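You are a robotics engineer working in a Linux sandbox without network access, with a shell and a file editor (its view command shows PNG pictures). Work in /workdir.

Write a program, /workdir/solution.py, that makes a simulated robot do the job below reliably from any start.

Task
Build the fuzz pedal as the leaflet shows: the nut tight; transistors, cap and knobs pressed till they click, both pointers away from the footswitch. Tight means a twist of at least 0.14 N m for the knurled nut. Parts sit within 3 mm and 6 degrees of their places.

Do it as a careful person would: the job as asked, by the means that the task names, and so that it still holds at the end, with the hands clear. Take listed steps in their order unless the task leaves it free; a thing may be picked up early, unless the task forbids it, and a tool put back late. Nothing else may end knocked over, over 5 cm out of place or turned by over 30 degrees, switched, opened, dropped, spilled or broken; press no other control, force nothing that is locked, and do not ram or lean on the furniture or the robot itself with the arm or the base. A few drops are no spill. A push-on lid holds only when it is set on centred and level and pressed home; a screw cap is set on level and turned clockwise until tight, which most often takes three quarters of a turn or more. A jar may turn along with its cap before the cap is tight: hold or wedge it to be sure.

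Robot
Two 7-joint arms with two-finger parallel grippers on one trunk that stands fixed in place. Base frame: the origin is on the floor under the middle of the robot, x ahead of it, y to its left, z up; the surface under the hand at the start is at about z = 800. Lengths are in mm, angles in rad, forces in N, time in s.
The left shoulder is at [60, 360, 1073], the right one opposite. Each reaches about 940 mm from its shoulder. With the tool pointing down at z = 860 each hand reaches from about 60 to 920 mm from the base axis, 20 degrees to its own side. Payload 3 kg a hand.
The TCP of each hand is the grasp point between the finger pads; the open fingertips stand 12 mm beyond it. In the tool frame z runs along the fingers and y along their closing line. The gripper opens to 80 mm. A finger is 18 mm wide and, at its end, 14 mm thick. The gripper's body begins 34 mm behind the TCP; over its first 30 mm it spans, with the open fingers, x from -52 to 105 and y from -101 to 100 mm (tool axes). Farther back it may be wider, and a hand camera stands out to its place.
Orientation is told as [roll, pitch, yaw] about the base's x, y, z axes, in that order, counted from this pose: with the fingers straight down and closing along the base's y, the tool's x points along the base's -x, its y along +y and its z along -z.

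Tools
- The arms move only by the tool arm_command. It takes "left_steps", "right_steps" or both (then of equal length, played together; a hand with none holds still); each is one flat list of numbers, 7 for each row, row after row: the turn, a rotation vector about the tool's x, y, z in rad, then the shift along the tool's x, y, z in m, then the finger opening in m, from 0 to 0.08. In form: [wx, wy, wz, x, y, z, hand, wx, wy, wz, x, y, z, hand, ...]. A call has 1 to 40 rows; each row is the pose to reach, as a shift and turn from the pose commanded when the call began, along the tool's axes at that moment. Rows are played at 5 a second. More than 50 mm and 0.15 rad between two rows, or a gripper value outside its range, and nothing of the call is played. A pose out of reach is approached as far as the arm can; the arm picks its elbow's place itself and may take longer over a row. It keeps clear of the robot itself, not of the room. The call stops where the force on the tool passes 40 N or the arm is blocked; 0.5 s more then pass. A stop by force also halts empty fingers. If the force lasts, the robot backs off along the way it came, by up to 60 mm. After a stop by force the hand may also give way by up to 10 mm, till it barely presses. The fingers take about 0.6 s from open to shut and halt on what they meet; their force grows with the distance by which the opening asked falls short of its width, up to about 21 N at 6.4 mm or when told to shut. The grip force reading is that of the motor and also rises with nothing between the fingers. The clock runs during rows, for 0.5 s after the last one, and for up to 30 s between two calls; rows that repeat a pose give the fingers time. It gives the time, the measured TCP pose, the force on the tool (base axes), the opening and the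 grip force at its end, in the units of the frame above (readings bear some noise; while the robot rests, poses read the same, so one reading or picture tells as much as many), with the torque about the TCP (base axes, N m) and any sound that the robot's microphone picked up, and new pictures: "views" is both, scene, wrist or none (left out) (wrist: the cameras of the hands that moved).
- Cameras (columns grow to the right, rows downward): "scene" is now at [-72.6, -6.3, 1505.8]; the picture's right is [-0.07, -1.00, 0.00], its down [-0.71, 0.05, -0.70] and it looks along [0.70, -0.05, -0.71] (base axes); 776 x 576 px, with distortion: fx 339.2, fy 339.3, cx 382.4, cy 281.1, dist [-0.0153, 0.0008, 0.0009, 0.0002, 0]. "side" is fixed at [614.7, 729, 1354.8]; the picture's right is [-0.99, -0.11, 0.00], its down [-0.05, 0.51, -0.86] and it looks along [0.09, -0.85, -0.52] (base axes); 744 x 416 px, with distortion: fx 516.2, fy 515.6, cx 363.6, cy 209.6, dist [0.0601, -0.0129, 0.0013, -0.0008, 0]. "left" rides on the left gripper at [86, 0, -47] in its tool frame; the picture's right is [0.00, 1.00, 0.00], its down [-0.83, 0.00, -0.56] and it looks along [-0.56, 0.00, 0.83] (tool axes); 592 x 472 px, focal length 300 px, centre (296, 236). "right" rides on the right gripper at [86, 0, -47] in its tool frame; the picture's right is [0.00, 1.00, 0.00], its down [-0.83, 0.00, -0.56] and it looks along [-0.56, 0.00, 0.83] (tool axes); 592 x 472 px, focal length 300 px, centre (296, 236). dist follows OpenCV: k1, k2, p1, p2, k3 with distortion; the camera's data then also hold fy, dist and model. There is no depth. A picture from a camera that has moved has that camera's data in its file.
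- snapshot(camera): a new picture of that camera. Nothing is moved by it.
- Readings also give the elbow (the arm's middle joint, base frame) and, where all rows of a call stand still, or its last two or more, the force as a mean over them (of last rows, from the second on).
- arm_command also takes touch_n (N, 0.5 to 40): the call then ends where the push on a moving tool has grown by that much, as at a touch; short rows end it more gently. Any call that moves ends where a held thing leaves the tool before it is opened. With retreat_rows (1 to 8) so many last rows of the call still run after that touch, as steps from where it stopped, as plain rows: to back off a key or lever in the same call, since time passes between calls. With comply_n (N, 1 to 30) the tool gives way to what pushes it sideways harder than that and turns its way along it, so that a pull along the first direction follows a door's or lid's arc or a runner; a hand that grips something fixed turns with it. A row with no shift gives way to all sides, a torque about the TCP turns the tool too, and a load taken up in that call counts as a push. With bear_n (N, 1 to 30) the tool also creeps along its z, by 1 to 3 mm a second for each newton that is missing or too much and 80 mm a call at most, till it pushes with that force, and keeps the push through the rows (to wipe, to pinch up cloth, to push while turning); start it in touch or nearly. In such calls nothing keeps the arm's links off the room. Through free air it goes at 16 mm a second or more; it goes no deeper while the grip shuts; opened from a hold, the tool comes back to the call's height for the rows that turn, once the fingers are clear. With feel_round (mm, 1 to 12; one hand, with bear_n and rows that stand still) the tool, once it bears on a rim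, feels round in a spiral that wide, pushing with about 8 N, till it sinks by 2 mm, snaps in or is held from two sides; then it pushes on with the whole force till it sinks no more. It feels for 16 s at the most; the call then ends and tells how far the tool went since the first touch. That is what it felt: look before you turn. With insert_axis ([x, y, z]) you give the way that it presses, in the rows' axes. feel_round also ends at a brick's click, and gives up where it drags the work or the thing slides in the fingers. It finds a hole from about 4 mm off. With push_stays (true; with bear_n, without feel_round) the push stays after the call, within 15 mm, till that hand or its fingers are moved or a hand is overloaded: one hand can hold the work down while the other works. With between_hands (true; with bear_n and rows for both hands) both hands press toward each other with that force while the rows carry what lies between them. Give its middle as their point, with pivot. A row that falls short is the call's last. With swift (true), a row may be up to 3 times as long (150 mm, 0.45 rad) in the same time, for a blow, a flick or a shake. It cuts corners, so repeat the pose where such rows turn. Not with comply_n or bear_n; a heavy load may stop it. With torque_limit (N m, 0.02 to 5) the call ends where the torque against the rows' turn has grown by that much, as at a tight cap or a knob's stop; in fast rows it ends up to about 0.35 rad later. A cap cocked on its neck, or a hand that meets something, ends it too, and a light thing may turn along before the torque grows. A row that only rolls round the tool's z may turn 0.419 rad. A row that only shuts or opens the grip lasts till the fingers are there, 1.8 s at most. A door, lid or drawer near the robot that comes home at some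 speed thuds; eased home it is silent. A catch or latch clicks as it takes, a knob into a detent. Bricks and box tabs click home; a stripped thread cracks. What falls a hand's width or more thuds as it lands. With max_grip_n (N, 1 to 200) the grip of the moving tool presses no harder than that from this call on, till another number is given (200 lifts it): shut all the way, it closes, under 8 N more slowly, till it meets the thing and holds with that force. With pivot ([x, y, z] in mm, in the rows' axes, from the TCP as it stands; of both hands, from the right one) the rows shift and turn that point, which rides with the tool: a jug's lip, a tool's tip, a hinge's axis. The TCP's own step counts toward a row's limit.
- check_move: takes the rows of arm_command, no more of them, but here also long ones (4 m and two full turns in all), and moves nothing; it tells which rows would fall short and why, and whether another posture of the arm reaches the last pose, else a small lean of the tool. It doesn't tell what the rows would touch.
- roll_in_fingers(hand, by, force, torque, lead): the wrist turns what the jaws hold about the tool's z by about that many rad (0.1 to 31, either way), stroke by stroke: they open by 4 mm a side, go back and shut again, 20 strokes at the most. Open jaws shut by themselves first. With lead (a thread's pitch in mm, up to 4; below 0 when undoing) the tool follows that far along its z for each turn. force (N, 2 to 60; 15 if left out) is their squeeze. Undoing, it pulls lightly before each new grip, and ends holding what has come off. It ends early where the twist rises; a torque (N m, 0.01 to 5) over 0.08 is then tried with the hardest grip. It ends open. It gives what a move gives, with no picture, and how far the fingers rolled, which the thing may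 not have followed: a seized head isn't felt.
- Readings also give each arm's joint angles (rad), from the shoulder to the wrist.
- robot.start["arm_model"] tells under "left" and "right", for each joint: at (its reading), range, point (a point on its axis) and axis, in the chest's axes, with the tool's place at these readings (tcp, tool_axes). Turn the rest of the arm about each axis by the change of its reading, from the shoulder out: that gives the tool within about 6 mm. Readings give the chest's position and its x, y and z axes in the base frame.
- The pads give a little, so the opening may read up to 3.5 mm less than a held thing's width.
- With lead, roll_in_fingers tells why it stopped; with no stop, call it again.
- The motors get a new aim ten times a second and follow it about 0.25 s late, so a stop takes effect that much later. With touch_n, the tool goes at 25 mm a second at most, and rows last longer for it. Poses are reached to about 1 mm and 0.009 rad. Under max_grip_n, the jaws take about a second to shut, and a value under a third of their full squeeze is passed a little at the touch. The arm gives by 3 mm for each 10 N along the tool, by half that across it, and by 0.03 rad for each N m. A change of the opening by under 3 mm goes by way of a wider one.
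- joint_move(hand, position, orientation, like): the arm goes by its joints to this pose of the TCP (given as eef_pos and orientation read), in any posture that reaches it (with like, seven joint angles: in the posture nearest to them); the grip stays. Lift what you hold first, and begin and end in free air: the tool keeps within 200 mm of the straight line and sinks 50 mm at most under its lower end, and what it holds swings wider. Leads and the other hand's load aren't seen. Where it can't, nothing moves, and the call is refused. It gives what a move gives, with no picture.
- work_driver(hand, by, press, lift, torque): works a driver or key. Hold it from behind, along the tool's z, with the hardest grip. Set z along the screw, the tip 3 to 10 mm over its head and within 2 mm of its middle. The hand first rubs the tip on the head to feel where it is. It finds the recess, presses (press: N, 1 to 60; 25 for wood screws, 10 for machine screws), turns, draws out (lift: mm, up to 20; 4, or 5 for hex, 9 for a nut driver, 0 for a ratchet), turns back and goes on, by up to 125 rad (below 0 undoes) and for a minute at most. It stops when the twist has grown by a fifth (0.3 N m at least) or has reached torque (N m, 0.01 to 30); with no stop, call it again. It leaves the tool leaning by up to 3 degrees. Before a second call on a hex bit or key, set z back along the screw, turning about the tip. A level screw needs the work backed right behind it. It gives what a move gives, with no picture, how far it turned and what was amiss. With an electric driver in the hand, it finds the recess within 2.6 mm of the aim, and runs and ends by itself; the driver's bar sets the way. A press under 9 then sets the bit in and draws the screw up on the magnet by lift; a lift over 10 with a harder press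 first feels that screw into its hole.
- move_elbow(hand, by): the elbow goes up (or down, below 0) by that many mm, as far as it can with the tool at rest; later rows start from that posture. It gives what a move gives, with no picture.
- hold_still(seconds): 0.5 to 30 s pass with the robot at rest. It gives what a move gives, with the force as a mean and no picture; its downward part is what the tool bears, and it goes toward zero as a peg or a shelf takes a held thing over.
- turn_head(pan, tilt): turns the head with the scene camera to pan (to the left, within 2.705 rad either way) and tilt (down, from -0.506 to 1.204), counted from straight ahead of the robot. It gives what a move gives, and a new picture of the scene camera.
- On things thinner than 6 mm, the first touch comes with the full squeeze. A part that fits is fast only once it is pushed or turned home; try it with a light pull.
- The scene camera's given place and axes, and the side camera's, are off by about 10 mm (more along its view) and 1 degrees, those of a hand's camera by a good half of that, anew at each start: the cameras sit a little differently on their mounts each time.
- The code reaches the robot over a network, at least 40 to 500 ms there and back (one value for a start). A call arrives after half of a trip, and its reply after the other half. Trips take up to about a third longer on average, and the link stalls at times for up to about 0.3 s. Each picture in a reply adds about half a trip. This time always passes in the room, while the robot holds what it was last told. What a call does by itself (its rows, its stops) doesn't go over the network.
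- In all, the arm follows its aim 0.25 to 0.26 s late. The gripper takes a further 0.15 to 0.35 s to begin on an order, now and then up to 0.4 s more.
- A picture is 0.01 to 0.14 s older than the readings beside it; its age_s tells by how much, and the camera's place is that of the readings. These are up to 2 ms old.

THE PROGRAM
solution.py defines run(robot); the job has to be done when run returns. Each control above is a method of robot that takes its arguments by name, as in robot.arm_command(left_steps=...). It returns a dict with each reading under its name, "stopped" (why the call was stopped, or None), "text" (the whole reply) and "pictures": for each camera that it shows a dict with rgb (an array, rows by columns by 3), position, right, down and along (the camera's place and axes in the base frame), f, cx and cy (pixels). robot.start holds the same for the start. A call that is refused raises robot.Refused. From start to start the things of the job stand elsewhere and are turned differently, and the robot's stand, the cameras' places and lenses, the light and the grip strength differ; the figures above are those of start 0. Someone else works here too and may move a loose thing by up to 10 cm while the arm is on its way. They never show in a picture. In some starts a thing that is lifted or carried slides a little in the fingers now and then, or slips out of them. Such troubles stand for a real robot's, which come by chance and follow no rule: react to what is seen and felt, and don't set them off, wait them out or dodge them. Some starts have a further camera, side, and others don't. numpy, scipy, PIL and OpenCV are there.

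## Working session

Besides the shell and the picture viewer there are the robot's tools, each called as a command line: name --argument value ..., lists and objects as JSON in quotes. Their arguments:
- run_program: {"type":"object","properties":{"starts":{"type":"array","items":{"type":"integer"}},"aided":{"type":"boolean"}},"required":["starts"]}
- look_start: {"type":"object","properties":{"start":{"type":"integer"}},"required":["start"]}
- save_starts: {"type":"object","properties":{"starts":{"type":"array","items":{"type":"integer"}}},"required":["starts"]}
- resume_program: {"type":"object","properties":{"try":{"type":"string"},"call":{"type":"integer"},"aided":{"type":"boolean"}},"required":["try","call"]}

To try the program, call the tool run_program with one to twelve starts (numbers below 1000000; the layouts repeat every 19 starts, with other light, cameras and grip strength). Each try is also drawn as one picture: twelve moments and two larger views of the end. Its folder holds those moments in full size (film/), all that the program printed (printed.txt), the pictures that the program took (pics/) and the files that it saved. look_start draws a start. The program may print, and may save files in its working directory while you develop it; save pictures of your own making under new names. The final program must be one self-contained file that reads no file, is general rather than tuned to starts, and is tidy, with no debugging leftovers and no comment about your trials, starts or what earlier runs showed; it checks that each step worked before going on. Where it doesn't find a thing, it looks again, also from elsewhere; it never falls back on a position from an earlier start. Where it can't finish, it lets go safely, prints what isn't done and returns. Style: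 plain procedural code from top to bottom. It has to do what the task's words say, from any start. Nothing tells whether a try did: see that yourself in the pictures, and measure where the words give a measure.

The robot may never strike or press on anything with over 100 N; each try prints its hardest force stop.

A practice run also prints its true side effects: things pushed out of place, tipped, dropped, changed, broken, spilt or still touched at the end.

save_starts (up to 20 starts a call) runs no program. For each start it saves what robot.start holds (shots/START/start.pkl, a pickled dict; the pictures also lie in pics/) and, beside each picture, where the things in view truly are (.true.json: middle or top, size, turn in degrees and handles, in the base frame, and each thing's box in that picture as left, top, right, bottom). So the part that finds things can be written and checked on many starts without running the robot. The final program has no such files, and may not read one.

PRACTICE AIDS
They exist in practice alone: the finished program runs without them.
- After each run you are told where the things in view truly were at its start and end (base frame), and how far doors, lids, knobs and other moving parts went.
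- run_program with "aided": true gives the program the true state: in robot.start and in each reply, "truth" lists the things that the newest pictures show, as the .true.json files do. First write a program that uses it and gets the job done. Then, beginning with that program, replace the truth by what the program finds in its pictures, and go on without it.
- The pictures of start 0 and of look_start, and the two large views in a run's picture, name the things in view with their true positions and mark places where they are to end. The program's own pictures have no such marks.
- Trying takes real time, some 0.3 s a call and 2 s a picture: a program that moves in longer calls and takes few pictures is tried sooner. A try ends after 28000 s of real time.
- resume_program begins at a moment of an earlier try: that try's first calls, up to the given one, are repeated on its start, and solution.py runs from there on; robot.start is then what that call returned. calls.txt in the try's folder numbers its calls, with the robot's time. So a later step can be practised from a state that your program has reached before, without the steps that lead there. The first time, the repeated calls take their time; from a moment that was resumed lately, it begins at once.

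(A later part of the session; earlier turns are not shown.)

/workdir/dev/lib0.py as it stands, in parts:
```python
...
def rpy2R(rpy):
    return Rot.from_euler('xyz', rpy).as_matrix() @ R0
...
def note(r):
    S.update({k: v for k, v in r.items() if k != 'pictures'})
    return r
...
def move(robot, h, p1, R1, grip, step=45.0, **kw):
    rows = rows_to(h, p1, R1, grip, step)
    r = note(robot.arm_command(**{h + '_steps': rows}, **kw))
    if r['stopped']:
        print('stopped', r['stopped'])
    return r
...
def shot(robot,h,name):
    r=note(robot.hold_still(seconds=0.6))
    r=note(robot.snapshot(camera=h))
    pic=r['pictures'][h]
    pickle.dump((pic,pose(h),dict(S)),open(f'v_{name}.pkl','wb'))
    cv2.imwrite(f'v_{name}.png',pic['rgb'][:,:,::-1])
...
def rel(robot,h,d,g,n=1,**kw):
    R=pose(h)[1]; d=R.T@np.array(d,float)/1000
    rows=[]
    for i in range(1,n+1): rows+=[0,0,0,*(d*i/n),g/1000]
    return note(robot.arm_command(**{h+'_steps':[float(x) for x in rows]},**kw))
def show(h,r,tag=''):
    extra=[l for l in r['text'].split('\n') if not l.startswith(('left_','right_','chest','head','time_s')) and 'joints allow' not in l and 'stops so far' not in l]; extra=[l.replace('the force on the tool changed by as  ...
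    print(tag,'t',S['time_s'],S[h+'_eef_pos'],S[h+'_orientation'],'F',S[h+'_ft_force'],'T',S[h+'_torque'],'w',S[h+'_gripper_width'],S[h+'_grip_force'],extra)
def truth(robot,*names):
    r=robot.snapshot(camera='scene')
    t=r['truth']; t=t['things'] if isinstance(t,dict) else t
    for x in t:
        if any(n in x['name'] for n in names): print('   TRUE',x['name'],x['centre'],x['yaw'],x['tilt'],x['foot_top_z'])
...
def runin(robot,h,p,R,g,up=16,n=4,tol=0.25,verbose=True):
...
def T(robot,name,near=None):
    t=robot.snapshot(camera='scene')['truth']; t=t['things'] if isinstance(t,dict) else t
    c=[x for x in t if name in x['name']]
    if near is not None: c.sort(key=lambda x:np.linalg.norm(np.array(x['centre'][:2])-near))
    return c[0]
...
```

```bash
cd /workdir; cat solution.py | tail -60; cat dev/ba.py; cat dev/meas.py; cat dev/mont.py; cat dev/list.py
```

```text
        if abs(e).max()<tol and abs(w).max()<3: break
def rel(robot,h,d,g,n=1,**kw):
    R=pose(h)[1]; d=R.T@np.array(d,float)/1000
    rows=[]
    for i in range(1,n+1): rows+=[0,0,0,*(d*i/n),g/1000]
    return note(robot.arm_command(**{h+'_steps':[float(x) for x in rows]},**kw))
def show(h,r,tag=''):
    extra=[l for l in r['text'].split('\n') if not l.startswith(('left_','right_','chest','head','time_s')) and 'joints allow' not in l and 'stops so far' not in l]; extra=[l.replace('the force on the tool changed by as much as was asked; the commanded pose now lies on the row\'s line, as far along as the tool got','TOUCH') for l in extra]
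    print(tag,'t',S['time_s'],S[h+'_eef_pos'],S[h+'_orientation'],'F',S[h+'_ft_force'],'T',S[h+'_torque'],'w',S[h+'_gripper_width'],S[h+'_grip_force'],extra)
def truth(robot,*names):
    r=robot.snapshot(camera='scene')
    t=r['truth']; t=t['things'] if isinstance(t,dict) else t
    for x in t:
        if any(n in x['name'] for n in names): print('   TRUE',x['name'],x['centre'],x['yaw'],x['tilt'],x['foot_top_z'])
def yawto(robot,h,p,yaw,g):
    y0=S[h+'_orientation'][2]
    y0=S.get(h+'yaw',y0); p0=pose(h)[0]
    for k in (0.5,1): move(robot,h,p0+(np.array(p)-p0)*k,rpy2R([0,0,y0+(yaw-y0)*k]),g)
    S[h+'yaw']=yaw
def runin(robot,h,p,R,g,up=16,n=4,tol=0.25,verbose=True):
    p=np.array(p,float)
    move(robot,h,p+[0,0,up],R,g)
    r=rel(robot,h,[0,0,-up],g,n=2)
    for i in range(n):
        q,Q=pose(h); e,w=err(h,p,R)
        if verbose: print('  runin',i,e,w)
        if abs(e[:2]).max()<tol and abs(w).max()<4: break
        wv=Rot.from_matrix(Q.T@R).as_rotvec()
        rows=[]
        for u in (up,up,up/2,0): rows+=[*wv,*(Q.T@(p-q+[0,0,u])/1000),g/1000]
        note(robot.arm_command(**{h+'_steps':[float(x) for x in rows]}))
def T(robot,name,near=None):
    t=robot.snapshot(camera='scene')['truth']; t=t['things'] if isinstance(t,dict) else t
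    c=[x for x in t if name in x['name']]
    if near is not None: c.sort(key=lambda x:np.linalg.norm(np.array(x['centre'][:2])-near))
    return c[0]
def path(robot,h,pts,g):
    for p,rpy in pts: move(robot,h,p,rpy2R(rpy),g)

def run(robot):
    note(robot.start)
    h='right'
    rel(robot,h,[0,0,80],80,n=2); path(robot,h,[([600,-200,1100],[0,0,1.6]),([500,-250,1100],[0,0,0])],80)
    h='left'; R=rpy2R([0,0,0])
    move(robot,h,[730,124,930],R,32)
    runin(robot,h,[730,124,835],R,32,n=2); shot(robot,h,'n0')
    r=rel(robot,h,[0,0,-21],32,n=3,touch_n=4); show(h,r,'at')
    r=rel(robot,h,[0,0,0],0); show(h,r,'grip')
    r=rel(robot,h,[0,0,100],0,n=3); truth(robot,'nut'); shot(robot,h,'n1')
    move(robot,h,[555,0,915],R,0)
    runin(robot,h,[555,0,898],R,0,n=3); shot(robot,h,'n2');truth(robot,'nut')
    for k in range(9):
        r=rel(robot,h,[0,0,-6],0,n=2,touch_n=3); show(h,r,'down')
        if r['stopped']: break
    shot(robot,h,'n3');truth(robot,'nut')
    r=rel(robot,h,[0,0,0],0,n=6,bear_n=4); show(h,r,'bear')
    for k in range(6):
        r=note(robot.roll_in_fingers(hand=h,by=6.3,lead=1.0,torque=0.2)); show(h,r,'roll'); truth(robot,'nut','base')
        if 'twist' in r['text'] or 'torque' in r['text'].replace('_torque',''): break
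    shot(robot,h,'n4')
import pickle,sys,numpy as np,cv2
from scipy.spatial.transform import Rotation as Rot
from scipy.optimize import least_squares
RC=np.array([[0,1,0],[-0.8269,0,-0.5624],[-0.5624,0,0.8269]]).T
def load(f):
    pic=pickle.load(open(f,'rb'))[0]
    return pic
def camR(pic):
    return Rot.from_matrix(np.c_[pic['right'],pic['down'],pic['along']]).as_matrix()
def cam(pic,x):
    R=camR(pic)
    return pic['position']+R@x[:3], R@Rot.from_rotvec(x[3:6]).as_matrix()
def ortho(pic,x,z,x0,y0,W,H,s):
    c,R=cam(pic,x)
    K=np.array([[pic['f'],0,pic['cx']-0.5],[0,pic['f'],pic['cy']-0.5],[0,0,1]])
    A=np.array([[0,-s,x0-c[0]],[-s,0,y0-c[1]],[0,0,z-c[2]]])
    Hm=K@R.T@A
    return cv2.warpPerspective(pic['rgb'],Hm,(W,H),flags=cv2.WARP_INVERSE_MAP|cv2.INTER_CUBIC),Hm
if __name__=='__main__':
    pics=[load(f) for f in sys.argv[1:]]
    sift=cv2.SIFT_create(contrastThreshold=0.02)
    F=[]
    for p in pics:
        o,Hm=ortho(p,np.zeros(6),830,900,300,1000,800,0.6)
        g=cv2.cvtColor(o,cv2.COLOR_RGB2GRAY)
        kp,d=sift.detectAndCompute(g,None)
        q=np.array([k.pt+(1,) for k in kp])-[0.25,0.25,0]; uv=q@Hm.T; w=uv[:,2]; uv=uv[:,:2]/uv[:,2:]
        ok=(w>0)&(uv[:,0]>8)&(uv[:,0]<584)&(uv[:,1]>8)&(uv[:,1]<464)&~((uv[:,1]>320)&(abs(uv[:,0]-296)>90))&(np.array([k.size for k in kp])<14)
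        F.append((uv[ok],d[ok],q[ok]))
    M=[]
    for i in range(len(pics)):
        for j in range(i):
            for a,b in cv2.BFMatcher().knnMatch(F[i][1],F[j][1],k=2):
                if a.distance<0.75*b.distance and np.linalg.norm(F[i][2][a.queryIdx]-F[j][2][a.trainIdx])<120: M.append((i,j,*F[i][0][a.queryIdx],*F[j][0][a.trainIdx]))
    M=np.array(M); print(len(M)); I=M[:,0].astype(int);J=M[:,1].astype(int)
    def res(x):
        cs=[cam(p,x) for p in pics]; C=np.array([c[0] for c in cs]); R=np.array([c[1] for c in cs])
        f=300.2+(x[6] if len(x)>6 else 0)
        a=np.einsum('nij,nj->ni',R[I],np.c_[(M[:,2]-295.5)/f,(M[:,3]-235.5)/f,np.ones(len(M))])
        b=np.einsum('nij,nj->ni',R[J],np.c_[(M[:,4]-295.5)/f,(M[:,5]-235.5)/f,np.ones(len(M))])
        t=C[J]-C[I]; n=np.cross(a,b)
        return f*np.sum(n*t,1)/np.sqrt(np.sum(np.cross(t,a)**2,1)+np.sum(np.cross(t,b)**2,1))
    for n in (6,7):
        x=np.zeros(n)
        for fs in (5,2,0.5,0.3):
            r=least_squares(res,x,loss='cauchy',f_scale=fs,x_scale=[1,1,1,.005,.005,.005,1][:n]); x=r.x
        print(x.round(4),np.median(abs(res(x))), (np.sqrt(np.diag(np.linalg.inv(r.jac.T@r.jac)))*0.3).round(4))
import pickle,sys,numpy as np,cv2
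sys.path.insert(0,'/workdir/dev')
from ba import cam,load
XR=np.array([3.889,2.3785,-3.088,.0055,.0034,.0042])
def plane(pic,x,o,ex,ey,w,h,s,grid=10,gam=0.7,label=''):
    """picture of plane through o, right=ex, up=ey, centred, w x h mm, s px per mm"""
    c,R=cam(pic,x); o,ex,ey=[np.array(v,float) for v in (o,ex,ey)]
    K=np.array([[pic['f'],0,pic['cx']-0.5],[0,pic['f'],pic['cy']-0.5],[0,0,1]])
    A=np.c_[ex/s,-ey/s,o-ex*w/2+ey*h/2-c]
    im=cv2.warpPerspective(pic['rgb'][:,:,::-1].copy(),K@R.T@A,(int(w*s),int(h*s)),flags=cv2.WARP_INVERSE_MAP|cv2.INTER_CUBIC)
    im=(255*(im/255.)**gam).astype(np.uint8); ov=im.copy()
    for u in range(-int(w/2)//grid*grid,int(w/2)+1,grid):
        X=int(round((u+w/2)*s)); cv2.line(ov,(X,0),(X,im.shape[0]),(0,255,255),1); cv2.putText(im,str(u),(X+1,10),0,0.35,(0,255,0),1);cv2.putText(ov,str(u),(X+1,10),0,0.35,(0,255,0),1)
    for v in range(-int(h/2)//grid*grid,int(h/2)+1,grid):
        Y=int(round((h/2-v)*s)); cv2.line(ov,(0,Y),(im.shape[1],Y),(0,255,255),1); cv2.putText(im,str(v),(0,Y-1),0,0.35,(0,255,0),1);cv2.putText(ov,str(v),(0,Y-1),0,0.35,(0,255,0),1)
    im=cv2.addWeighted(im,0.7,ov,0.3,0); cv2.putText(im,label,(30,im.shape[0]-5),0,0.5,(255,255,255),1)
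    return im
def tile(rows,out='/workdir/dev/m.png'):
    R=[]
    for r in rows:
        h=max(i.shape[0] for i in r); R.append(np.hstack([np.pad(i,((0,h-i.shape[0]),(0,4),(0,0))) for i in r]))
    w=max(i.shape[1] for i in R); cv2.imwrite(out,np.vstack([np.pad(i,((0,4),(0,w-i.shape[1]),(0,0))) for i in R]))
import sys,cv2,numpy as np
# mont.py out cols scale [crop x0,y0,x1,y1|-] [rot] files...
out,cols,sc,crop,rot=sys.argv[1],int(sys.argv[2]),float(sys.argv[3]),sys.argv[4],int(sys.argv[5])
ims=[]
for f in sys.argv[6:]:
    im=cv2.imread(f)
    if crop!='-':
        x0,y0,x1,y1=map(int,crop.split(',')); im=im[y0:y1,x0:x1]
    if rot: im=im[::-1,::-1]
    im=cv2.resize(im,None,fx=sc,fy=sc,interpolation=cv2.INTER_CUBIC if sc>=1 else cv2.INTER_AREA)
    cv2.putText(im,f.split('/')[-1][:-4],(2,12),0,0.45,(0,255,255),1)
    ims.append(im)
h=max(i.shape[0] for i in ims);w=max(i.shape[1] for i in ims)
rows=(len(ims)+cols-1)//cols
W=np.zeros((rows*h,cols*w,3),np.uint8)
for k,i in enumerate(ims): W[k//cols*h:k//cols*h+i.shape[0],k%cols*w:k%cols*w+i.shape[1]]=i
cv2.imwrite(out,W)
import json,pickle,sys,glob
import numpy as np
for s in map(int,sys.argv[1:]):
    T={}
    for f in glob.glob(f'shots/{s}/pics/*.true.json'):
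        for x in json.load(open(f))['things']:
            T[(x['name'],tuple(x['centre']))]=x
    st=pickle.load(open(f'shots/{s}/start.pkl','rb'))
    print('==',s,st['left_eef_pos'],st['right_eef_pos'],st['left_orientation'],st.get('head pan, tilt'),list(st['pictures']), st['pictures']['scene']['rgb'].shape, st['pictures']['left']['rgb'].shape, st['pictures']['left']['f'])
    b=[x for x in T.values() if x['name']=='pedal base'][0]
    print('  base',b['centre'],b['yaw'])
    print('   '+'; '.join(f"{x['name'].split()[-1]} {[int(v) for v in np.array(x['centre'])-[b['centre'][0],b['centre'][1],0]]} y{int(x['yaw'])}"+(f" t{x['tilt']}" if x['tilt'] else '') for x in sorted(T.values(),key=lambda x:x['name']) if x['name'] in('fuzz circuit board','nine volt battery','pedal cover','germanium transistor','knurled nut','footswitch cap','pointer knob')))
```

View /workdir/start0/pics/000_scene.png

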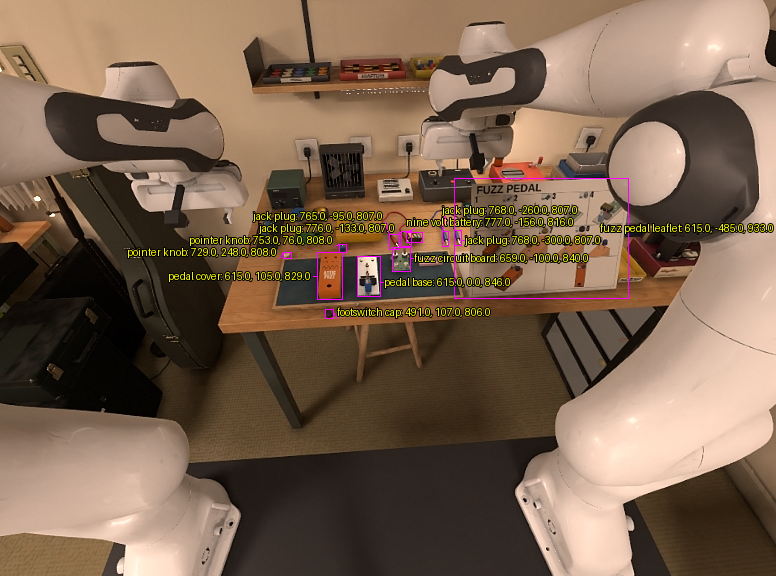

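```bash
cd /workdir; python dev/list.py $(seq 0 18) | cut -c1-420; tail -30 runs/014_start0/printed.txt | cut -c1-400
```

```text
== 0 [525.3, 328.9, 1099.8] [655.2, -239.9, 1113.6] [0.0, 0.0, 0.0] [-0.068, 0.792] ['scene', 'right', 'left', 'side'] (576, 776, 3) (472, 592, 3) 300.2
  base [615.0, 0.0, 846.0] -90.0
   cap [-124, 107, 806] y45; board [44, -100, 840] y-90; transistor [-59, -246, 820] y81; transistor [-106, 32, 808] y86; nut [115, 124, 805] y60; battery [162, -156, 816] y-79 t19; cover [0, 105, 829] y-90; knob [114, 248, 808] y-48; knob [138, 76, 808] y-98
== 1 [598.4, 293.6, 1129.5] [548.3, -319.3, 1105.4] [0.0, 0.0, 0.0] [0.049, 0.745] ['scene', 'right', 'left', 'side'] (576, 776, 3) (472, 592, 3) 300.2
  base [715.0, -50.0, 846.0] -90.0
   cap [134, 35, 806] y-18; board [45, -100, 840] y-90; transistor [-94, -87, 820] y-4; transistor [-73, -121, 820] y-155; nut [38, 259, 817] y42; battery [90, -167, 820] y-10; cover [0, 105, 829] y-90; knob [-120, 230, 808] y56; knob [72, 187, 820] y-75
== 2 [616.2, 235.4, 1110.6] [616.3, -313.1, 1099.6] [0.0, 0.0, 0.0] None ['scene', 'right', 'left', 'side'] (576, 776, 3) (472, 592, 3) 300.2
  base [765.0, -50.0, 846.0] -90.0
   cap [-121, -222, 806] y57; board [44, -100, 840] y-90; transistor [177, -122, 805] y-20 t94; transistor [-48, -57, 820] y179; nut [125, -6, 805] y175; battery [-85, -116, 820] y-108; cover [-47, 208, 829] y-16; knob [-123, 45, 808] y-126; knob [42, 284, 808] y87
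== 3 [604.2, 322.3, 1085.0] [586.3, -130.6, 1134.2] [0.0, 0.0, 0.0] [0.208, 0.728] ['scene', 'right', 'left', 'side'] (576, 776, 3) (472, 592, 3) 300.2
  base [715.0, 100.0, 846.0] -90.0
   cap [-90, -129, 818] y0; board [45, -100, 840] y-90; transistor [-48, -147, 820] y-56; transistor [142, 24, 808] y90; nut [11, 300, 805] y57; battery [148, -118, 814] y-54 t30; cover [0, 105, 829] y-90; knob [129, 98, 808] y72; knob [-38, 290, 808] y-60
== 4 [544.0, 177.1, 1081.7] [629.4, -273.1, 1111.4] [0.0, 0.0, 0.0] [-0.075, 0.702] ['scene', 'right', 'left', 'side'] (576, 776, 3) (472, 592, 3) 300.2
  base [765.0, 0.0, 846.0] -90.0
   cap [-16, -211, 818] y115; board [44, -100, 840] y-90; transistor [-109, -50, 808] y-18; transistor [83, -242, 820] y42; nut [123, -6, 805] y-90; battery [116, -195, 816] y-28 t17; cover [0, 105, 829] y-90; knob [125, 152, 808] y-23; knob [-123, 81, 810] y95 t96
== 5 [496.2, 284.8, 1097.7] [611.0, -183.3, 1145.9] [0.0, 0.0, 0.0] None ['scene', 'right', 'left', 'side'] (576, 776, 3) (472, 592, 3) 300.2
  base [665.0, 50.0, 846.0] -90.0
   cap [19, -197, 818] y27; board [44, -100, 840] y-90; transistor [-123, 114, 808] y89; transistor [-111, -3, 808] y-89; nut [-116, 278, 805] y17; battery [170, -157, 816] y27 t27; cover [-96, -157, 829] y-175; knob [118, 268, 808] y73; knob [61, 279, 808] y-89
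== 6 [581.6, 179.7, 1063.4] [491.3, -278.7, 1151.8] [0.0, 0.0, 0.0] [-0.164, 0.782] ['scene', 'right', 'left', 'side'] (576, 776, 3) (472, 592, 3) 300.2
  base [665.0, -50.0, 846.0] -90.0
   cap [-93, -208, 818] y-173; board [45, -100, 840] y-90; transistor [-46, -53, 820] y-170; transistor [-115, -122, 808] y-40; nut [128, 117, 805] y-48; battery [-34, -180, 820] y-91; cover [0, 105, 829] y-90; knob [130, 167, 810] y-100 t95; knob [113, 46, 813] y-134 t34
== 7 [406.0, 62.0, 1071.3] [556.2, -395.9, 1094.5] [0.0, 0.0, 0.0] None ['scene', 'right', 'left', 'side'] (576, 776, 3) (472, 592, 3) 300.2
  base [615.0, -100.0, 846.0] -90.0
   cap [46, -246, 818] y-9; board [45, -100, 840] y-90; transistor [-4, 160, 820] y160; transistor [-35, -168, 820] y130; nut [-109, 126, 811] y-80 t39; battery [124, -206, 808] y71; cover [0, 105, 829] y-90; knob [38, 234, 820] y166; knob [113, 95, 814] y130 t40
== 8 [624.6, 180.9, 1059.0] [519.3, -343.1, 1146.0] [0.0, 0.0, 0.0] [-0.096, 0.756] ['scene', 'right', 'left', 'side'] (576, 776, 3) (472, 592, 3) 300.2
  base [715.0, -100.0, 846.0] -90.0
   cap [1, -173, 818] y162; board [45, -100, 840] y-90; transistor [-99, -177, 820] y-138; transistor [73, -165, 820] y-32; nut [130, 0, 805] y-139; battery [-83, 215, 820] y-85; cover [65, 213, 829] y-96; knob [-111, 274, 808] y-69; knob [142, 147, 808] y-158
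== 9 [645.4, 218.0, 1120.0] [549.8, -272.0, 1065.2] [0.0, 0.0, 0.0] None ['scene', 'right', 'left', 'side'] (576, 776, 3) (472, 592, 3) 300.2
  base [715.0, 0.0, 846.0] -90.0
   cap [95, -176, 818] y-153; board [44, -100, 840] y-90; transistor [-54, -235, 820] y-99; transistor [-79, -133, 820] y-150; nut [136, 128, 805] y38; battery [114, -117, 819] y-88 t5; cover [-46, 164, 829] y-26; knob [-112, -23, 808] y-160; knob [122, 241, 808] y-133
== 10 [543.9, 100.9, 1094.8] [513.4, -301.1, 1091.0] [0.0, 0.0, 0.0] [-0.117, 0.798] ['scene', 'right', 'left', 'side'] (576, 776, 3) (472, 592, 3) 300.2
  base [715.0, -100.0, 846.0] -90.0
   cap [-123, -77, 806] y-160; board [44, -100, 840] y-90; transistor [120, -79, 808] y-71; transistor [15, -211, 820] y-176; nut [135, 28, 805] y-73; battery [-105, -182, 819] y170 t26; cover [-42, 180, 829] y-83; knob [113, 139, 814] y44 t46; knob [68, 257, 820] y53
== 11 [537.9, 259.4, 1152.9] [644.7, -218.4, 1071.9] [0.0, 0.0, 0.0] None ['scene', 'right', 'left', 'side'] (576, 776, 3) (472, 592, 3) 300.2
  base [615.0, -50.0, 846.0] -90.0
   cap [134, -80, 806] y164; board [44, -100, 840] y-90; transistor [-120, -42, 808] y33; transistor [144, 71, 808] y75; nut [-36, -86, 817] y166; battery [-27, -229, 820] y163; cover [-41, 103, 829] y110; knob [-113, 233, 813] y162 t37; knob [113, 248, 808] y63
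== 12 [607.5, 185.7, 1092.6] [511.4, -377.3, 1149.1] [0.0, 0.0, 0.0] None ['scene', 'right', 'left', 'side'] (576, 776, 3) (472, 592, 3) 300.2
  base [715.0, -50.0, 846.0] -90.0
   cap [-117, -227, 806] y31; board [45, -100, 840] y-90; transistor [131, 84, 808] y65; transistor [132, -218, 808] y-2; nut [129, -56, 805] y109; battery [-126, -112, 813] y-107 t90; cover [0, 105, 829] y-90; knob [-118, 187, 808] y-28; knob [-112, 35, 808] y-40
== 13 [594.9, 189.7, 1134.4] [586.9, -202.7, 1160.0] [0.0, 0.0, 0.0] [0.091, 0.775] ['scene', 'right', 'left', 'side'] (576, 776, 3) (472, 592, 3) 300.2
  base [665.0, 0.0, 846.0] -90.0
   cap [-11, -162, 818] y45; board [44, -100, 840] y-90; transistor [-48, 100, 820] y-170; transistor [108, -185, 808] y-82; nut [-122, 37, 805] y116; battery [-73, -235, 820] y-31; cover [72, 248, 829] y0; knob [112, 48, 814] y-49 t36; knob [-85, 197, 820] y-118
== 14 [539.1, 269.4, 1081.5] [563.6, -159.9, 1054.7] [0.0, 0.0, 0.0] None ['scene', 'right', 'left', 'side'] (576, 776, 3) (472, 592, 3) 300.2
  base [715.0, 50.0, 846.0] -90.0
   cap [-114, -166, 806] y-40; board [44, -100, 840] y-90; transistor [162, -225, 806] y135 t95; transistor [-124, 62, 808] y-84; nut [48, 205, 817] y46; battery [181, -100, 808] y81; cover [0, 105, 829] y-90; knob [6, 283, 808] y-56; knob [-123, -79, 810] y-72 t95
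== 15 [635.8, 223.7, 1156.5] [615.8, -224.3, 1074.3] [0.0, 0.0, 0.0] [0.089, 0.723] ['scene', 'right', 'left', 'side'] (576, 776, 3) (472, 592, 3) 300.2
  base [715.0, 50.0, 846.0] -90.0
   cap [-110, -2, 812] y122 t46; board [45, -100, 840] y-90; transistor [-33, -231, 820] y168; transistor [15, -232, 820] y125; nut [-9, 184, 817] y-171; battery [204, -132, 816] y68 t17; cover [99, 155, 829] y-7; knob [5, 231, 820] y-1; knob [115, -36, 810] y99 t95
== 16 [547.5, 226.6, 1101.6] [480.9, -260.6, 1108.3] [0.0, 0.0, 0.0] None ['scene', 'right', 'left', 'side'] (576, 776, 3) (472, 592, 3) 300.2
  base [715.0, -50.0, 846.0] -90.0
   cap [-122, 39, 806] y90; board [44, -100, 840] y-90; transistor [110, -221, 808] y-30; transistor [47, 56, 820] y-50; nut [83, 316, 805] y-144; battery [-58, -234, 820] y136; cover [40, 109, 829] y93; knob [-70, 234, 820] y37; knob [65, 182, 820] y120
== 17 [580.2, 149.7, 1078.0] [541.6, -353.5, 1093.1] [0.0, 0.0, 0.0] [-0.002, 0.775] ['scene', 'right', 'left', 'side'] (576, 776, 3) (472, 592, 3) 300.2
  base [615.0, -50.0, 846.0] -90.0
   cap [-55, -129, 818] y-75; board [45, -100, 840] y-90; transistor [64, -147, 820] y-163; transistor [-4, -200, 820] y-26; nut [13, 304, 805] y144; battery [131, -147, 808] y-171; cover [0, 105, 829] y-90; knob [29, 202, 820] y-155; knob [114, 127, 808] y157
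== 18 [548.0, 226.8, 1138.3] [611.8, -211.2, 1073.2] [0.0, 0.0, 0.0] None ['scene', 'right', 'left', 'side'] (576, 776, 3) (472, 592, 3) 300.2
  base [765.0, 0.0, 846.0] -90.0
   cap [123, -3, 806] y-105; board [45, -100, 840] y-90; transistor [-4, -57, 820] y-100; transistor [4, -250, 820] y-179; nut [132, 233, 805] y-30; battery [-40, 110, 820] y75; cover [46, 149, 829] y178; knob [-53, 190, 820] y55; knob [-112, 54, 814] y-178 t37
grip t 251.6 [730.1, 124.0, 814.0] [0.0, 0.007, 0.0] F [-0.4, 0.2, -1.0] T [0.02, -0.03, -0.05] w 21.0 21.2 []
   TRUE knurled nut [731.0, 124.0, 905.0] 60.0 0 [900.0, 910.0]
  runin 0 [-0.2 -0.6  0.1] [-3.  5. -2.]
  runin 1 [-0.4 -0.7 -0.9] [ 5. -5. -2.]
  runin 2 [0.2 0.2 0.3] [-4.  5.  7.]
   TRUE knurled nut [555.0, 0.0, 889.0] 60.0 1 [884.0, 894.0]
down t 264.6 [555.2, 0.0, 891.7] [-0.004, -0.003, -0.002] F [0.1, 0.1, -0.2] T [0.0, 0.02, 0.0] w 21.0 21.0 []
down t 265.6 [555.1, -0.2, 885.4] [-0.004, -0.003, -0.002] F [0.9, 0.6, -0.3] T [0.02, 0.0, 0.02] w 21.0 21.3 []
down t 266.6 [555.1, -0.3, 879.5] [-0.004, -0.003, -0.002] F [-0.3, 0.5, 0.1] T [-0.02, -0.01, 0.02] w 21.0 21.1 []
down t 267.9 [555.5, -0.3, 873.9] [-0.002, -0.003, -0.002] F [0.3, 0.7, -0.9] T [0.01, -0.02, -0.01] w 21.0 21.1 ['stopped in row 2 (left hand): TOUCH']
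   TRUE knurled nut [555.0, 0.0, 865.0] 60.0 0 [860.0, 870.0]
bear t 271.3 [555.5, -0.4, 873.9] [-0.002, -0.003, -0.002] F [-1.6, 2.9, 3.0] T [0.04, 0.03, 0.0] w 21.0 21.0 []
roll t 290.9 [555.0, -0.1, 871.9] [0.002, 0.01, 3.112] F [-0.1, 0.3, 0.8] T [-0.01, 0.01, 0.01] w 33.7 0.1 ['fingers rolled: 6.301', 'strokes: 3']
   TRUE knurled nut [555.0, 0.0, 864.0] 71.0 0 [859.0, 869.0]
   TRUE pedal base [615.0, 0.0, 846.0] -90.0 0 [812.0, 880.0]
roll t 320.0 [554.3, 0.1, 871.5] [0.004, 0.007, 3.089] F [1.0, 0.0, -0.7] T [0.0, 0.03, 0.02] w 32.7 0.1 ['fingers rolled: 6.301', 'strokes: 3']
   TRUE knurled nut [554.0, 0.0, 863.0] 69.0 0 [858.0, 868.0]
   TRUE pedal base [614.0, 0.0, 846.0] -90.0 0 [812.0, 880.0]
roll t 348.9 [553.4, 0.6, 870.9] [0.01, 0.002, 3.07] F [0.4, -0.1, 0.1] T [-0.02, -0.02, -0.01] w 32.7 0.1 ['fingers rolled: 6.301', 'strokes: 3']
   TRUE knurled nut [553.0, 1.0, 862.0] 68.0 0 [857.0, 867.0]
   TRUE pedal base [613.0, 0.0, 846.0] -90.0 0 [812.0, 880.0]
roll t 377.4 [552.3, 0.8, 870.3] [0.011, 0.005, 3.046] F [0.6, 0.6, -0.7] T [0.01, -0.05, -0.01] w 32.7 0.1 ['fingers rolled: 6.301', 'strokes: 3']
   TRUE knurled nut [553.0, 1.0, 861.0] 67.0 0 [856.0, 866.0]
   TRUE pedal base [613.0, 0.0, 846.0] -91.0 0 [812.0, 880.0]
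roll t 406.3 [550.9, 2.2, 869.3] [0.016, 0.01, 3.033] F [0.3, 0.5, 0.2] T [0.0, 0.03, 0.01] w 32.7 0.1 ['fingers rolled: 6.301', 'strokes: 3']
   TRUE knurled nut [552.0, 2.0, 860.0] 66.0 0 [855.0, 865.0]
   TRUE pedal base [612.0, 0.0, 846.0] -92.0 0 [812.0, 880.0]
roll t 435.5 [548.7, 4.6, 869.5] [0.021, 0.01, 3.009] F [0.6, -0.1, 0.5] T [0.03, 0.01, 0.03] w 32.7 0.1 ['fingers rolled: 6.301', 'strokes: 3']
   TRUE knurled nut [550.0, 4.0, 859.0] 65.0 0 [854.0, 864.0]
   TRUE pedal base [610.0, 1.0, 846.0] -93.0 0 [812.0, 880.0]
```

```bash
cd /workdir; cat dev/lib0.py - > solution.py <<'EOF'

def run(robot):
    note(robot.start)
    h='left'
    n=T(robot,'nut'); print(n)
    p=np.array(n['centre'],float)
    R=rpy2R([0,0,3.0])
    move(robot,h,[p[0],p[1],900],R,34)
    runin(robot,h,[p[0],p[1],890],R,34,n=2)
    r=rel(robot,h,[0,0,-21],34,n=3,touch_n=4); show(h,r,'at')
    for k in range(2):
        r=note(robot.roll_in_fingers(hand=h,by=6.3,lead=1.0,torque=0.2)); show(h,r,'roll'); truth(robot,'nut','base')
        print(r['text'][-700:])
        if 'twist' in r['text'] or 'torque' in r['text'].replace('_torque',''): break
    shot(robot,h,'n4')
EOF
tail -12 runs/014_start0/calls.txt | cut -c1-200
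```

```text
256 320.0 s roll_in_fingers
257 320.1 s snapshot
258 348.9 s roll_in_fingers
259 349.0 s snapshot
260 377.4 s roll_in_fingers
261 377.5 s snapshot
262 406.3 s roll_in_fingers
263 406.4 s snapshot
264 435.5 s roll_in_fingers
265 435.6 s snapshot
266 436.8 s hold_still
267 436.9 s snapshot
```

resume_program --try "014_start0" --call 267 --aided true

```text
start 0: the program ran to its end; ended at 510 s after 13 calls; force stops 0; side effects: none; picture: runs/015_start0/film.png
truly, at the start (base frame, mm): fuzz circuit board middle [659.0, -100.0, 840.0], turned -90.0 degrees; nine volt battery middle [777.0, -156.0, 816.0], turned -79.0 degrees; pedal cover middle [615.0, 105.0, 829.0], turned -90.0 degrees; germanium transistor middle [556.0, -246.0, 820.0], turned 81.0 degrees; germanium transistor middle [509.0, 32.0, 808.0], turned 86.0 degrees; knurled nut middle [730.0, 124.0, 805.0], turned 60.0 degrees; footswitch cap middle [491.0, 107.0, 806.0], turned 45.0 degrees; pointer knob middle [729.0, 248.0, 808.0], turned -48.0 degrees; pointer knob middle [753.0, 76.0, 808.0], turned -98.0 degrees; jack plug middle [768.0, -260.0, 807.0], turned -90.0 degrees; jack plug middle [768.0, -300.0, 807.0], turned -90.0 degrees; fuzz pedal leaflet middle [615.0, -485.0, 933.0], turned -90.0 degrees; jack plug middle [776.0, -133.0, 807.0], turned -74.0 degrees; jack plug middle [765.0, -95.0, 807.0], turned -74.0 degrees; cell tester middle [800.0, -420.0, 814.0], turned -90.0 degrees; pedal base middle [615.0, 0.0, 846.0], turned -90.0 degrees
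truly, at the end (base frame, mm): fuzz circuit board middle [642.0, -6.0, 846.0], turned -99.0 degrees; pedal cover middle [609.0, -1.0, 837.0], turned -100.0 degrees; germanium transistor middle [599.0, -162.0, 817.0], turned 129.0 degrees; knurled nut middle [550.0, 9.0, 859.0], turned 40.0 degrees; footswitch cap middle [491.0, 107.0, 806.0], turned 45.0 degrees; pointer knob middle [729.0, 248.0, 808.0], turned -48.0 degrees; pointer knob middle [753.0, 76.0, 808.0], turned -98.0 degrees; pedal base middle [610.0, -1.0, 846.0], turned -99.0 degrees; pedal work board middle [615.0, 0.0, 810.0], turned -90.0 degrees; jack plug middle [765.0, -95.0, 807.0], turned -74.0 degrees; cable tester test button middle [812.0, 20.0, 842.0], slid to -0.0 (shut 0.0, open 3.0); cable tester in socket middle [822.0, -30.0, 841.0], turned to 0.0 degrees (shut 0.0, open 30.0); cable tester out socket middle [822.0, 70.0, 841.0], turned to 0.0 degrees (shut 0.0, open 30.0); jack plug middle [776.0, -133.0, 807.0], turned -74.0 degrees; cable tester middle [830.0, 20.0, 820.0], turned -90.0 degrees; hook-up wire middle [760.0, 188.0, 802.0], turned -90.0 degrees
truly, parts that move: cable tester test button slides from 0 (shut) to 3 (open) mm: -0 at the start, -0 to -0 on the way, -0 at the end; cable tester in socket turns from 0 (shut) to 30 (open) degrees: 0 at the start, 0 to 0 on the way, 0 at the end; cable tester out socket turns from 0 (shut) to 30 (open) degrees: 0 at the start, 0 to 0 on the way, 0 at the end
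{'name': 'knurled nut', 'centre': [550.0, 4.0, 859.0], 'size': [22.0, 21.0, 10.0], 'yaw': 66.0, 'tilt': 0, 'foot_top_z': [854.0, 864.0]}
  runin 0 [ 0.9  0.4 -0.2] [ 3. -0.  4.]
  runin 1 [ 0.3 -0.3 -0.3] [-5.  1. -7.]
at t 443.4 [550.5, 4.1, 868.8] [-0.003, 0.0, 3.002] F [0.4, 0.8, -0.5] T [-0.02, 0.0, -0.02] w 33.7 0.0 []
roll t 476.5 [548.7, 7.4, 869.7] [0.0, 0.002, 2.984] F [0.6, 0.1, -0.1] T [0.02, -0.02, 0.02] w 33.6 0.1 ['fingers rolled: 6.301', 'strokes: 3']
   TRUE knurled nut [550.0, 7.0, 859.0] 41.0 0 [854.0, 864.0]
   TRUE pedal base [610.0, -1.0, 846.0] -98.0 0 [812.0, 880.0]
, 0.08]
left_torque: [0.02, -0.02, 0.02]
left_gripper_width: 33.6
left_grip_force: 0.1
left_joint angles: [-0.054, 0.571, 0.709, 1.998, -0.536, 0.763, -2.323]
left_elbow: [284.3, 319.1, 1305.1]
right_eef_pos: [499.0, -250.2, 1099.2]
right_orientation: [-0.002, -0.005, 0.003]
right_ft_force: [0.7, -0.3, -0.4]
right_mean force: [0.03, 0.15, -0.06]
right_torque: [-0.01, -0.01, 0.0]
right_gripper_width: 79.9
right_grip_force: 0.0
right_joint angles: [0.054, -0.316, 0.178, 2.332, 0.058, 1.117, 0.194]
right_elbow: [39.2, -347.0, 1399.1]
chest position: [0.1, 0.0, 1073.1]
chest axes: [[1.0, 0.0, 0.0], [0.0, 1.0, 0.0], [0.0, 0.0, 1.0]]
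head pan, tilt: [-0.068, 0.792]
fingers rolled: 6.301
strokes: 3
roll t 508.8 [548.6, 9.1, 871.2] [-0.002, -0.002, 2.979] F [-0.4, 0.2, -0.3] T [-0.04, -0.02, -0.03] w 34.2 0.1 ['fingers rolled: 6.301', 'strokes: 3']
   TRUE knurled nut [550.0, 9.0, 859.0] 40.0 0 [854.0, 864.0]
   TRUE pedal base [610.0, -1.0, 846.0] -99.0 0 [812.0, 880.0]
0.03]
left_torque: [-0.04, -0.02, -0.03]
left_gripper_width: 34.2
left_grip_force: 0.1
left_joint angles: [-0.058, 0.565, 0.709, 2.002, -0.529, 0.766, -2.335]
left_elbow: [282.6, 318.6, 1308.8]
right_eef_pos: [499.0, -250.2, 1099.2]
right_orientation: [-0.002, -0.005, 0.003]
right_ft_force: [0.2, -0.1, 0.0]
right_mean force: [0.16, -0.19, 0.08]
right_torque: [-0.03, 0.03, -0.02]
right_gripper_width: 79.9
right_grip_force: 0.1
right_joint angles: [0.054, -0.316, 0.178, 2.332, 0.058, 1.117, 0.194]
right_elbow: [39.2, -347.0, 1399.1]
chest position: [0.1, 0.0, 1073.1]
chest axes: [[1.0, 0.0, 0.0], [0.0, 1.0, 0.0], [0.0, 0.0, 1.0]]
head pan, tilt: [-0.068, 0.792]
fingers rolled: 6.301
strokes: 3
```

```bash
cd /workdir; cat dev/lib0.py - > solution.py <<'EOF'

def roll(robot,h,a,g,n=1,dz=0,**kw):
    rows=[]
    for i in range(1,n+1): rows+=[0,0,a*i/n,0,0,dz*i/n/1000,g/1000]
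    return note(robot.arm_command(**{h+'_steps':[float(x) for x in rows]},**kw))
def tq(robot,h,n=6):
    t=[]
    for i in range(n):
        r=note(robot.hold_still(seconds=0.5)); t.append(r[h+'_torque'])
    return np.mean(t,0).round(3), np.std(t,0).round(3), r[h+'_mean force']
def run(robot):
    note(robot.start)
    h='left'
    n=T(robot,'nut'); print(n)
    p=np.array(n['centre'],float)
    R=rpy2R([0,0,3.0])
    move(robot,h,[p[0],p[1],900],R,34)
    runin(robot,h,[p[0],p[1],890],R,34,n=2)
    r=rel(robot,h,[0,0,-22],34,n=3,touch_n=4); show(h,r,'at')
    print(tq(robot,h))
    r=rel(robot,h,[0,0,0],0); show(h,r,'grip')
    print(r['text'])
    print(tq(robot,h))
    for k in range(10):
        r=roll(robot,h,0.1,0,n=2); show(h,r,'roll'); print(tq(robot,h)); truth(robot,'nut','base')
EOF
tail -3 runs/015_start0/calls.txt | cut -c1-200
```

```text
278 508.9 s snapshot
279 510.2 s hold_still
280 510.3 s snapshot
```

resume_program --try "014_start0" --call 267 --aided true

```text
start 0: the program ran to its end; ended at 535 s after 100 calls; force stops 0; side effects: fuzz nut is still touched; picture: runs/016_start0/film.png
truly, at the start (base frame, mm): fuzz circuit board middle [659.0, -100.0, 840.0], turned -90.0 degrees; nine volt battery middle [777.0, -156.0, 816.0], turned -79.0 degrees; pedal cover middle [615.0, 105.0, 829.0], turned -90.0 degrees; germanium transistor middle [556.0, -246.0, 820.0], turned 81.0 degrees; germanium transistor middle [509.0, 32.0, 808.0], turned 86.0 degrees; knurled nut middle [730.0, 124.0, 805.0], turned 60.0 degrees; footswitch cap middle [491.0, 107.0, 806.0], turned 45.0 degrees; pointer knob middle [729.0, 248.0, 808.0], turned -48.0 degrees; pointer knob middle [753.0, 76.0, 808.0], turned -98.0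 degrees; jack plug middle [768.0, -260.0, 807.0], turned -90.0 degrees; jack plug middle [768.0, -300.0, 807.0], turned -90.0 degrees; fuzz pedal leaflet middle [615.0, -485.0, 933.0], turned -90.0 degrees; jack plug middle [776.0, -133.0, 807.0], turned -74.0 degrees; jack plug middle [765.0, -95.0, 807.0], turned -74.0 degrees; cell tester middle [800.0, -420.0, 814.0], turned -90.0 degrees; pedal base middle [615.0, 0.0, 846.0], turned -90.0 degrees
truly, at the end (base frame, mm): fuzz circuit board middle [635.0, -36.0, 846.0], turned -115.0 degrees; pedal cover middle [604.0, -22.0, 837.0], turned -116.0 degrees; germanium transistor middle [599.0, -162.0, 818.0], turned 129.0 degrees; knurled nut middle [551.0, 4.0, 859.0], turned 19.0 degrees; footswitch cap middle [491.0, 107.0, 806.0], turned 45.0 degrees; pointer knob middle [729.0, 248.0, 808.0], turned -48.0 degrees; pointer knob middle [753.0, 76.0, 808.0], turned -98.0 degrees; pedal base middle [605.0, -22.0, 846.0], turned -116.0 degrees; pedal work board middle [615.0, 0.0, 810.0], turned -90.0 degrees; jack plug middle [765.0, -95.0, 807.0], turned -74.0 degrees; cable tester test button middle [812.0, 20.0, 842.0], slid to -0.0 (shut 0.0, open 3.0); cable tester in socket middle [822.0, -30.0, 841.0], turned to 0.0 degrees (shut 0.0, open 30.0); jack plug middle [776.0, -133.0, 807.0], turned -74.0 degrees; cable tester out socket middle [822.0, 70.0, 841.0], turned to 0.0 degrees (shut 0.0, open 30.0); cable tester middle [830.0, 20.0, 820.0], turned -90.0 degrees; hook-up wire middle [760.0, 188.0, 802.0], turned -90.0 degrees
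truly, parts that move: cable tester test button slides from 0 (shut) to 3 (open) mm: -0 at the start, -0 to -0 on the way, -0 at the end; cable tester in socket turns from 0 (shut) to 30 (open) degrees: 0 at the start, 0 to 0 on the way, 0 at the end; cable tester out socket turns from 0 (shut) to 30 (open) degrees: 0 at the start, 0 to 0 on the way, 0 at the end
-0.1, 0.7] T [-0.03, 0.0, 0.06] w 20.5 21.1 []
(array([ 0.003, -0.013,  0.012]), array([0.019, 0.029, 0.009]), [-0.22, -0.12, 0.08])
   TRUE knurled nut [550.0, 4.0, 859.0] 48.0 0 [854.0, 864.0]
   TRUE pedal base [610.0, -1.0, 846.0] -95.0 0 [812.0, 880.0]
roll t 482.1 [550.5, 3.9, 868.3] [-0.002, 0.0, 2.606] F [0.3, 0.1, 0.0] T [0.01, -0.02, 0.16] w 20.5 21.6 []
(array([0.01 , 0.042, 0.07 ]), array([0.029, 0.034, 0.036]), [0.19, 0.54, 0.14])
   TRUE knurled nut [550.0, 4.0, 859.0] 43.0 0 [854.0, 864.0]
   TRUE pedal base [610.0, -1.0, 846.0] -95.0 0 [812.0, 880.0]
roll t 489.9 [550.7, 3.8, 868.3] [-0.002, 0.0, 2.506] F [1.3, 1.6, 0.6] T [0.01, -0.1, 0.12] w 20.7 21.4 []
(array([-0.01 , -0.018,  0.075]), array([0.018, 0.013, 0.017]), [0.35, 0.3, 0.16])
   TRUE knurled nut [550.0, 4.0, 859.0] 38.0 0 [854.0, 864.0]
   TRUE pedal base [609.0, -5.0, 846.0] -98.0 0 [812.0, 880.0]
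roll t 497.6 [550.4, 3.7, 868.5] [-0.005, 0.0, 2.405] F [1.6, 1.9, -0.6] T [0.03, 0.02, 0.12] w 20.6 20.9 []
(array([0.017, 0.007, 0.085]), array([0.018, 0.024, 0.03 ]), [0.51, 1.27, -0.03])
   TRUE knurled nut [550.0, 4.0, 859.0] 33.0 0 [854.0, 864.0]
   TRUE pedal base [608.0, -10.0, 846.0] -103.0 0 [812.0, 880.0]
roll t 505.4 [550.6, 3.4, 868.7] [-0.004, 0.0, 2.302] F [1.2, -0.4, -0.6] T [-0.1, 0.01, 0.08] w 20.5 21.1 []
(array([-0.055,  0.042,  0.068]), array([0.019, 0.023, 0.007]), [1.52, 0.36, -0.39])
   TRUE knurled nut [550.0, 4.0, 859.0] 27.0 0 [854.0, 864.0]
   TRUE pedal base [607.0, -15.0, 846.0] -109.0 0 [812.0, 880.0]
roll t 513.1 [550.6, 3.5, 868.7] [-0.004, 0.0, 2.202] F [3.3, -0.2, -0.6] T [-0.02, -0.02, 0.11] w 20.5 21.3 []
(array([-0.023, -0.025,  0.078]), array([0.017, 0.01 , 0.018]), [2.06, 0.48, 0.06])
   TRUE knurled nut [550.0, 4.0, 859.0] 22.0 0 [854.0, 864.0]
   TRUE pedal base [605.0, -20.0, 846.0] -114.0 0 [812.0, 880.0]
roll t 520.9 [550.3, 3.8, 868.7] [-0.002, -0.002, 2.11] F [0.3, 0.9, -0.2] T [-0.02, 0.05, 0.14] w 20.8 21.1 []
(array([-0.005, -0.012,  0.07 ]), array([0.029, 0.045, 0.026]), [0.41, 0.55, 0.17])
   TRUE knurled nut [550.0, 4.0, 859.0] 19.0 0 [854.0, 864.0]
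   TRUE pedal base [605.0, -22.0, 846.0] -115.0 0 [812.0, 880.0]
roll t 528.6 [550.7, 3.6, 868.7] [-0.002, -0.003, 2.011] F [1.1, 0.5, 0.3] T [-0.01, -0.01, 0.2] w 21.2 20.1 []
(array([ 0.007, -0.003,  0.055]), array([0.025, 0.043, 0.031]), [-0.07, -0.01, 0.06])
   TRUE knurled nut [551.0, 4.0, 859.0] 19.0 0 [854.0, 864.0]
   TRUE pedal base [605.0, -22.0, 846.0] -116.0 0 [812.0, 880.0]
```

```bash
cd /workdir; grep -v '^left_\|^right_\|^chest\|^head' runs/016_start0/printed.txt | head -32 | cut -c1-260
```

```text
{'name': 'knurled nut', 'centre': [550.0, 4.0, 859.0], 'size': [22.0, 21.0, 10.0], 'yaw': 66.0, 'tilt': 0, 'foot_top_z': [854.0, 864.0]}
  runin 0 [ 1.3  0.4 -1.1] [ 3. -0.  4.]
  runin 1 [-0.5  0.  -0.3] [-5.  1. -5.]
at t 443.5 [550.5, 4.2, 868.2] [-0.004, 0.0, 3.004] F [0.0, -0.1, 0.3] T [0.03, 0.02, -0.04] w 33.4 0.1 []
(array([ 0.002, -0.005, -0.013]), array([0.018, 0.018, 0.012]), [0.09, 0.15, -0.11])
grip t 451.2 [550.5, 4.3, 868.4] [-0.002, 0.0, 3.004] F [-0.3, 1.0, 0.0] T [-0.05, 0.02, 0.02] w 20.5 20.9 []
time_s: 451.2
left joints allow a turn about the tool's z of: [1.571, -5.236]
(array([-0.02 , -0.003,  0.018]), array([0.024, 0.011, 0.028]), [0.03, 0.67, -0.3])
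roll t 458.8 [550.5, 4.2, 868.4] [-0.001, 0.0, 2.906] F [-0.2, 0.9, -0.3] T [-0.05, -0.04, 0.04] w 20.5 21.5 []
(array([-0.045,  0.007,  0.025]), array([0.015, 0.018, 0.013]), [-0.14, 0.26, 0.11])
   TRUE knurled nut [550.0, 4.0, 859.0] 60.0 0 [854.0, 864.0]
   TRUE pedal base [610.0, -1.0, 846.0] -95.0 0 [812.0, 880.0]
roll t 466.6 [550.5, 3.9, 868.4] [-0.003, 0.0, 2.805] F [-1.0, 2.8, 1.3] T [0.02, -0.05, 0.11] w 20.5 20.9 []
(array([-0.003,  0.002,  0.055]), array([0.038, 0.021, 0.01 ]), [0.41, 1.1, 0.2])
   TRUE knurled nut [550.0, 4.0, 859.0] 54.0 0 [854.0, 864.0]
   TRUE pedal base [610.0, -1.0, 846.0] -95.0 0 [812.0, 880.0]
roll t 474.3 [550.4, 3.7, 868.3] [-0.002, 0.0, 2.707] F [0.3, -0.1, 0.7] T [-0.03, 0.0, 0.06] w 20.5 21.1 []
(array([ 0.003, -0.013,  0.012]), array([0.019, 0.029, 0.009]), [-0.22, -0.12, 0.08])
   TRUE knurled nut [550.0, 4.0, 859.0] 48.0 0 [854.0, 864.0]
   TRUE pedal base [610.0, -1.0, 846.0] -95.0 0 [812.0, 880.0]
roll t 482.1 [550.5, 3.9, 868.3] [-0.002, 0.0, 2.606] F [0.3, 0.1, 0.0] T [0.01, -0.02, 0.16] w 20.5 21.6 []
(array([0.01 , 0.042, 0.07 ]), array([0.029, 0.034, 0.036]), [0.19, 0.54, 0.14])
   TRUE knurled nut [550.0, 4.0, 859.0] 43.0 0 [854.0, 864.0]
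   TRUE pedal base [610.0, -1.0, 846.0] -95.0 0 [812.0, 880.0]
roll t 489.9 [550.7, 3.8, 868.3] [-0.002, 0.0, 2.506] F [1.3, 1.6, 0.6] T [0.01, -0.1, 0.12] w 20.7 21.4 []
(array([-0.01 , -0.018,  0.075]), array([0.018, 0.013, 0.017]), [0.35, 0.3, 0.16])
   TRUE knurled nut [550.0, 4.0, 859.0] 38.0 0 [854.0, 864.0]
   TRUE pedal base [609.0, -5.0, 846.0] -98.0 0 [812.0, 880.0]
roll t 497.6 [550.4, 3.7, 868.5] [-0.005, 0.0, 2.405] F [1.6, 1.9, -0.6] T [0.03, 0.02, 0.12] w 20.6 20.9 []
(array([0.017, 0.007, 0.085]), array([0.018, 0.024, 0.03 ]), [0.51, 1.27, -0.03])
   TRUE knurled nut [550.0, 4.0, 859.0] 33.0 0 [854.0, 864.0]
```

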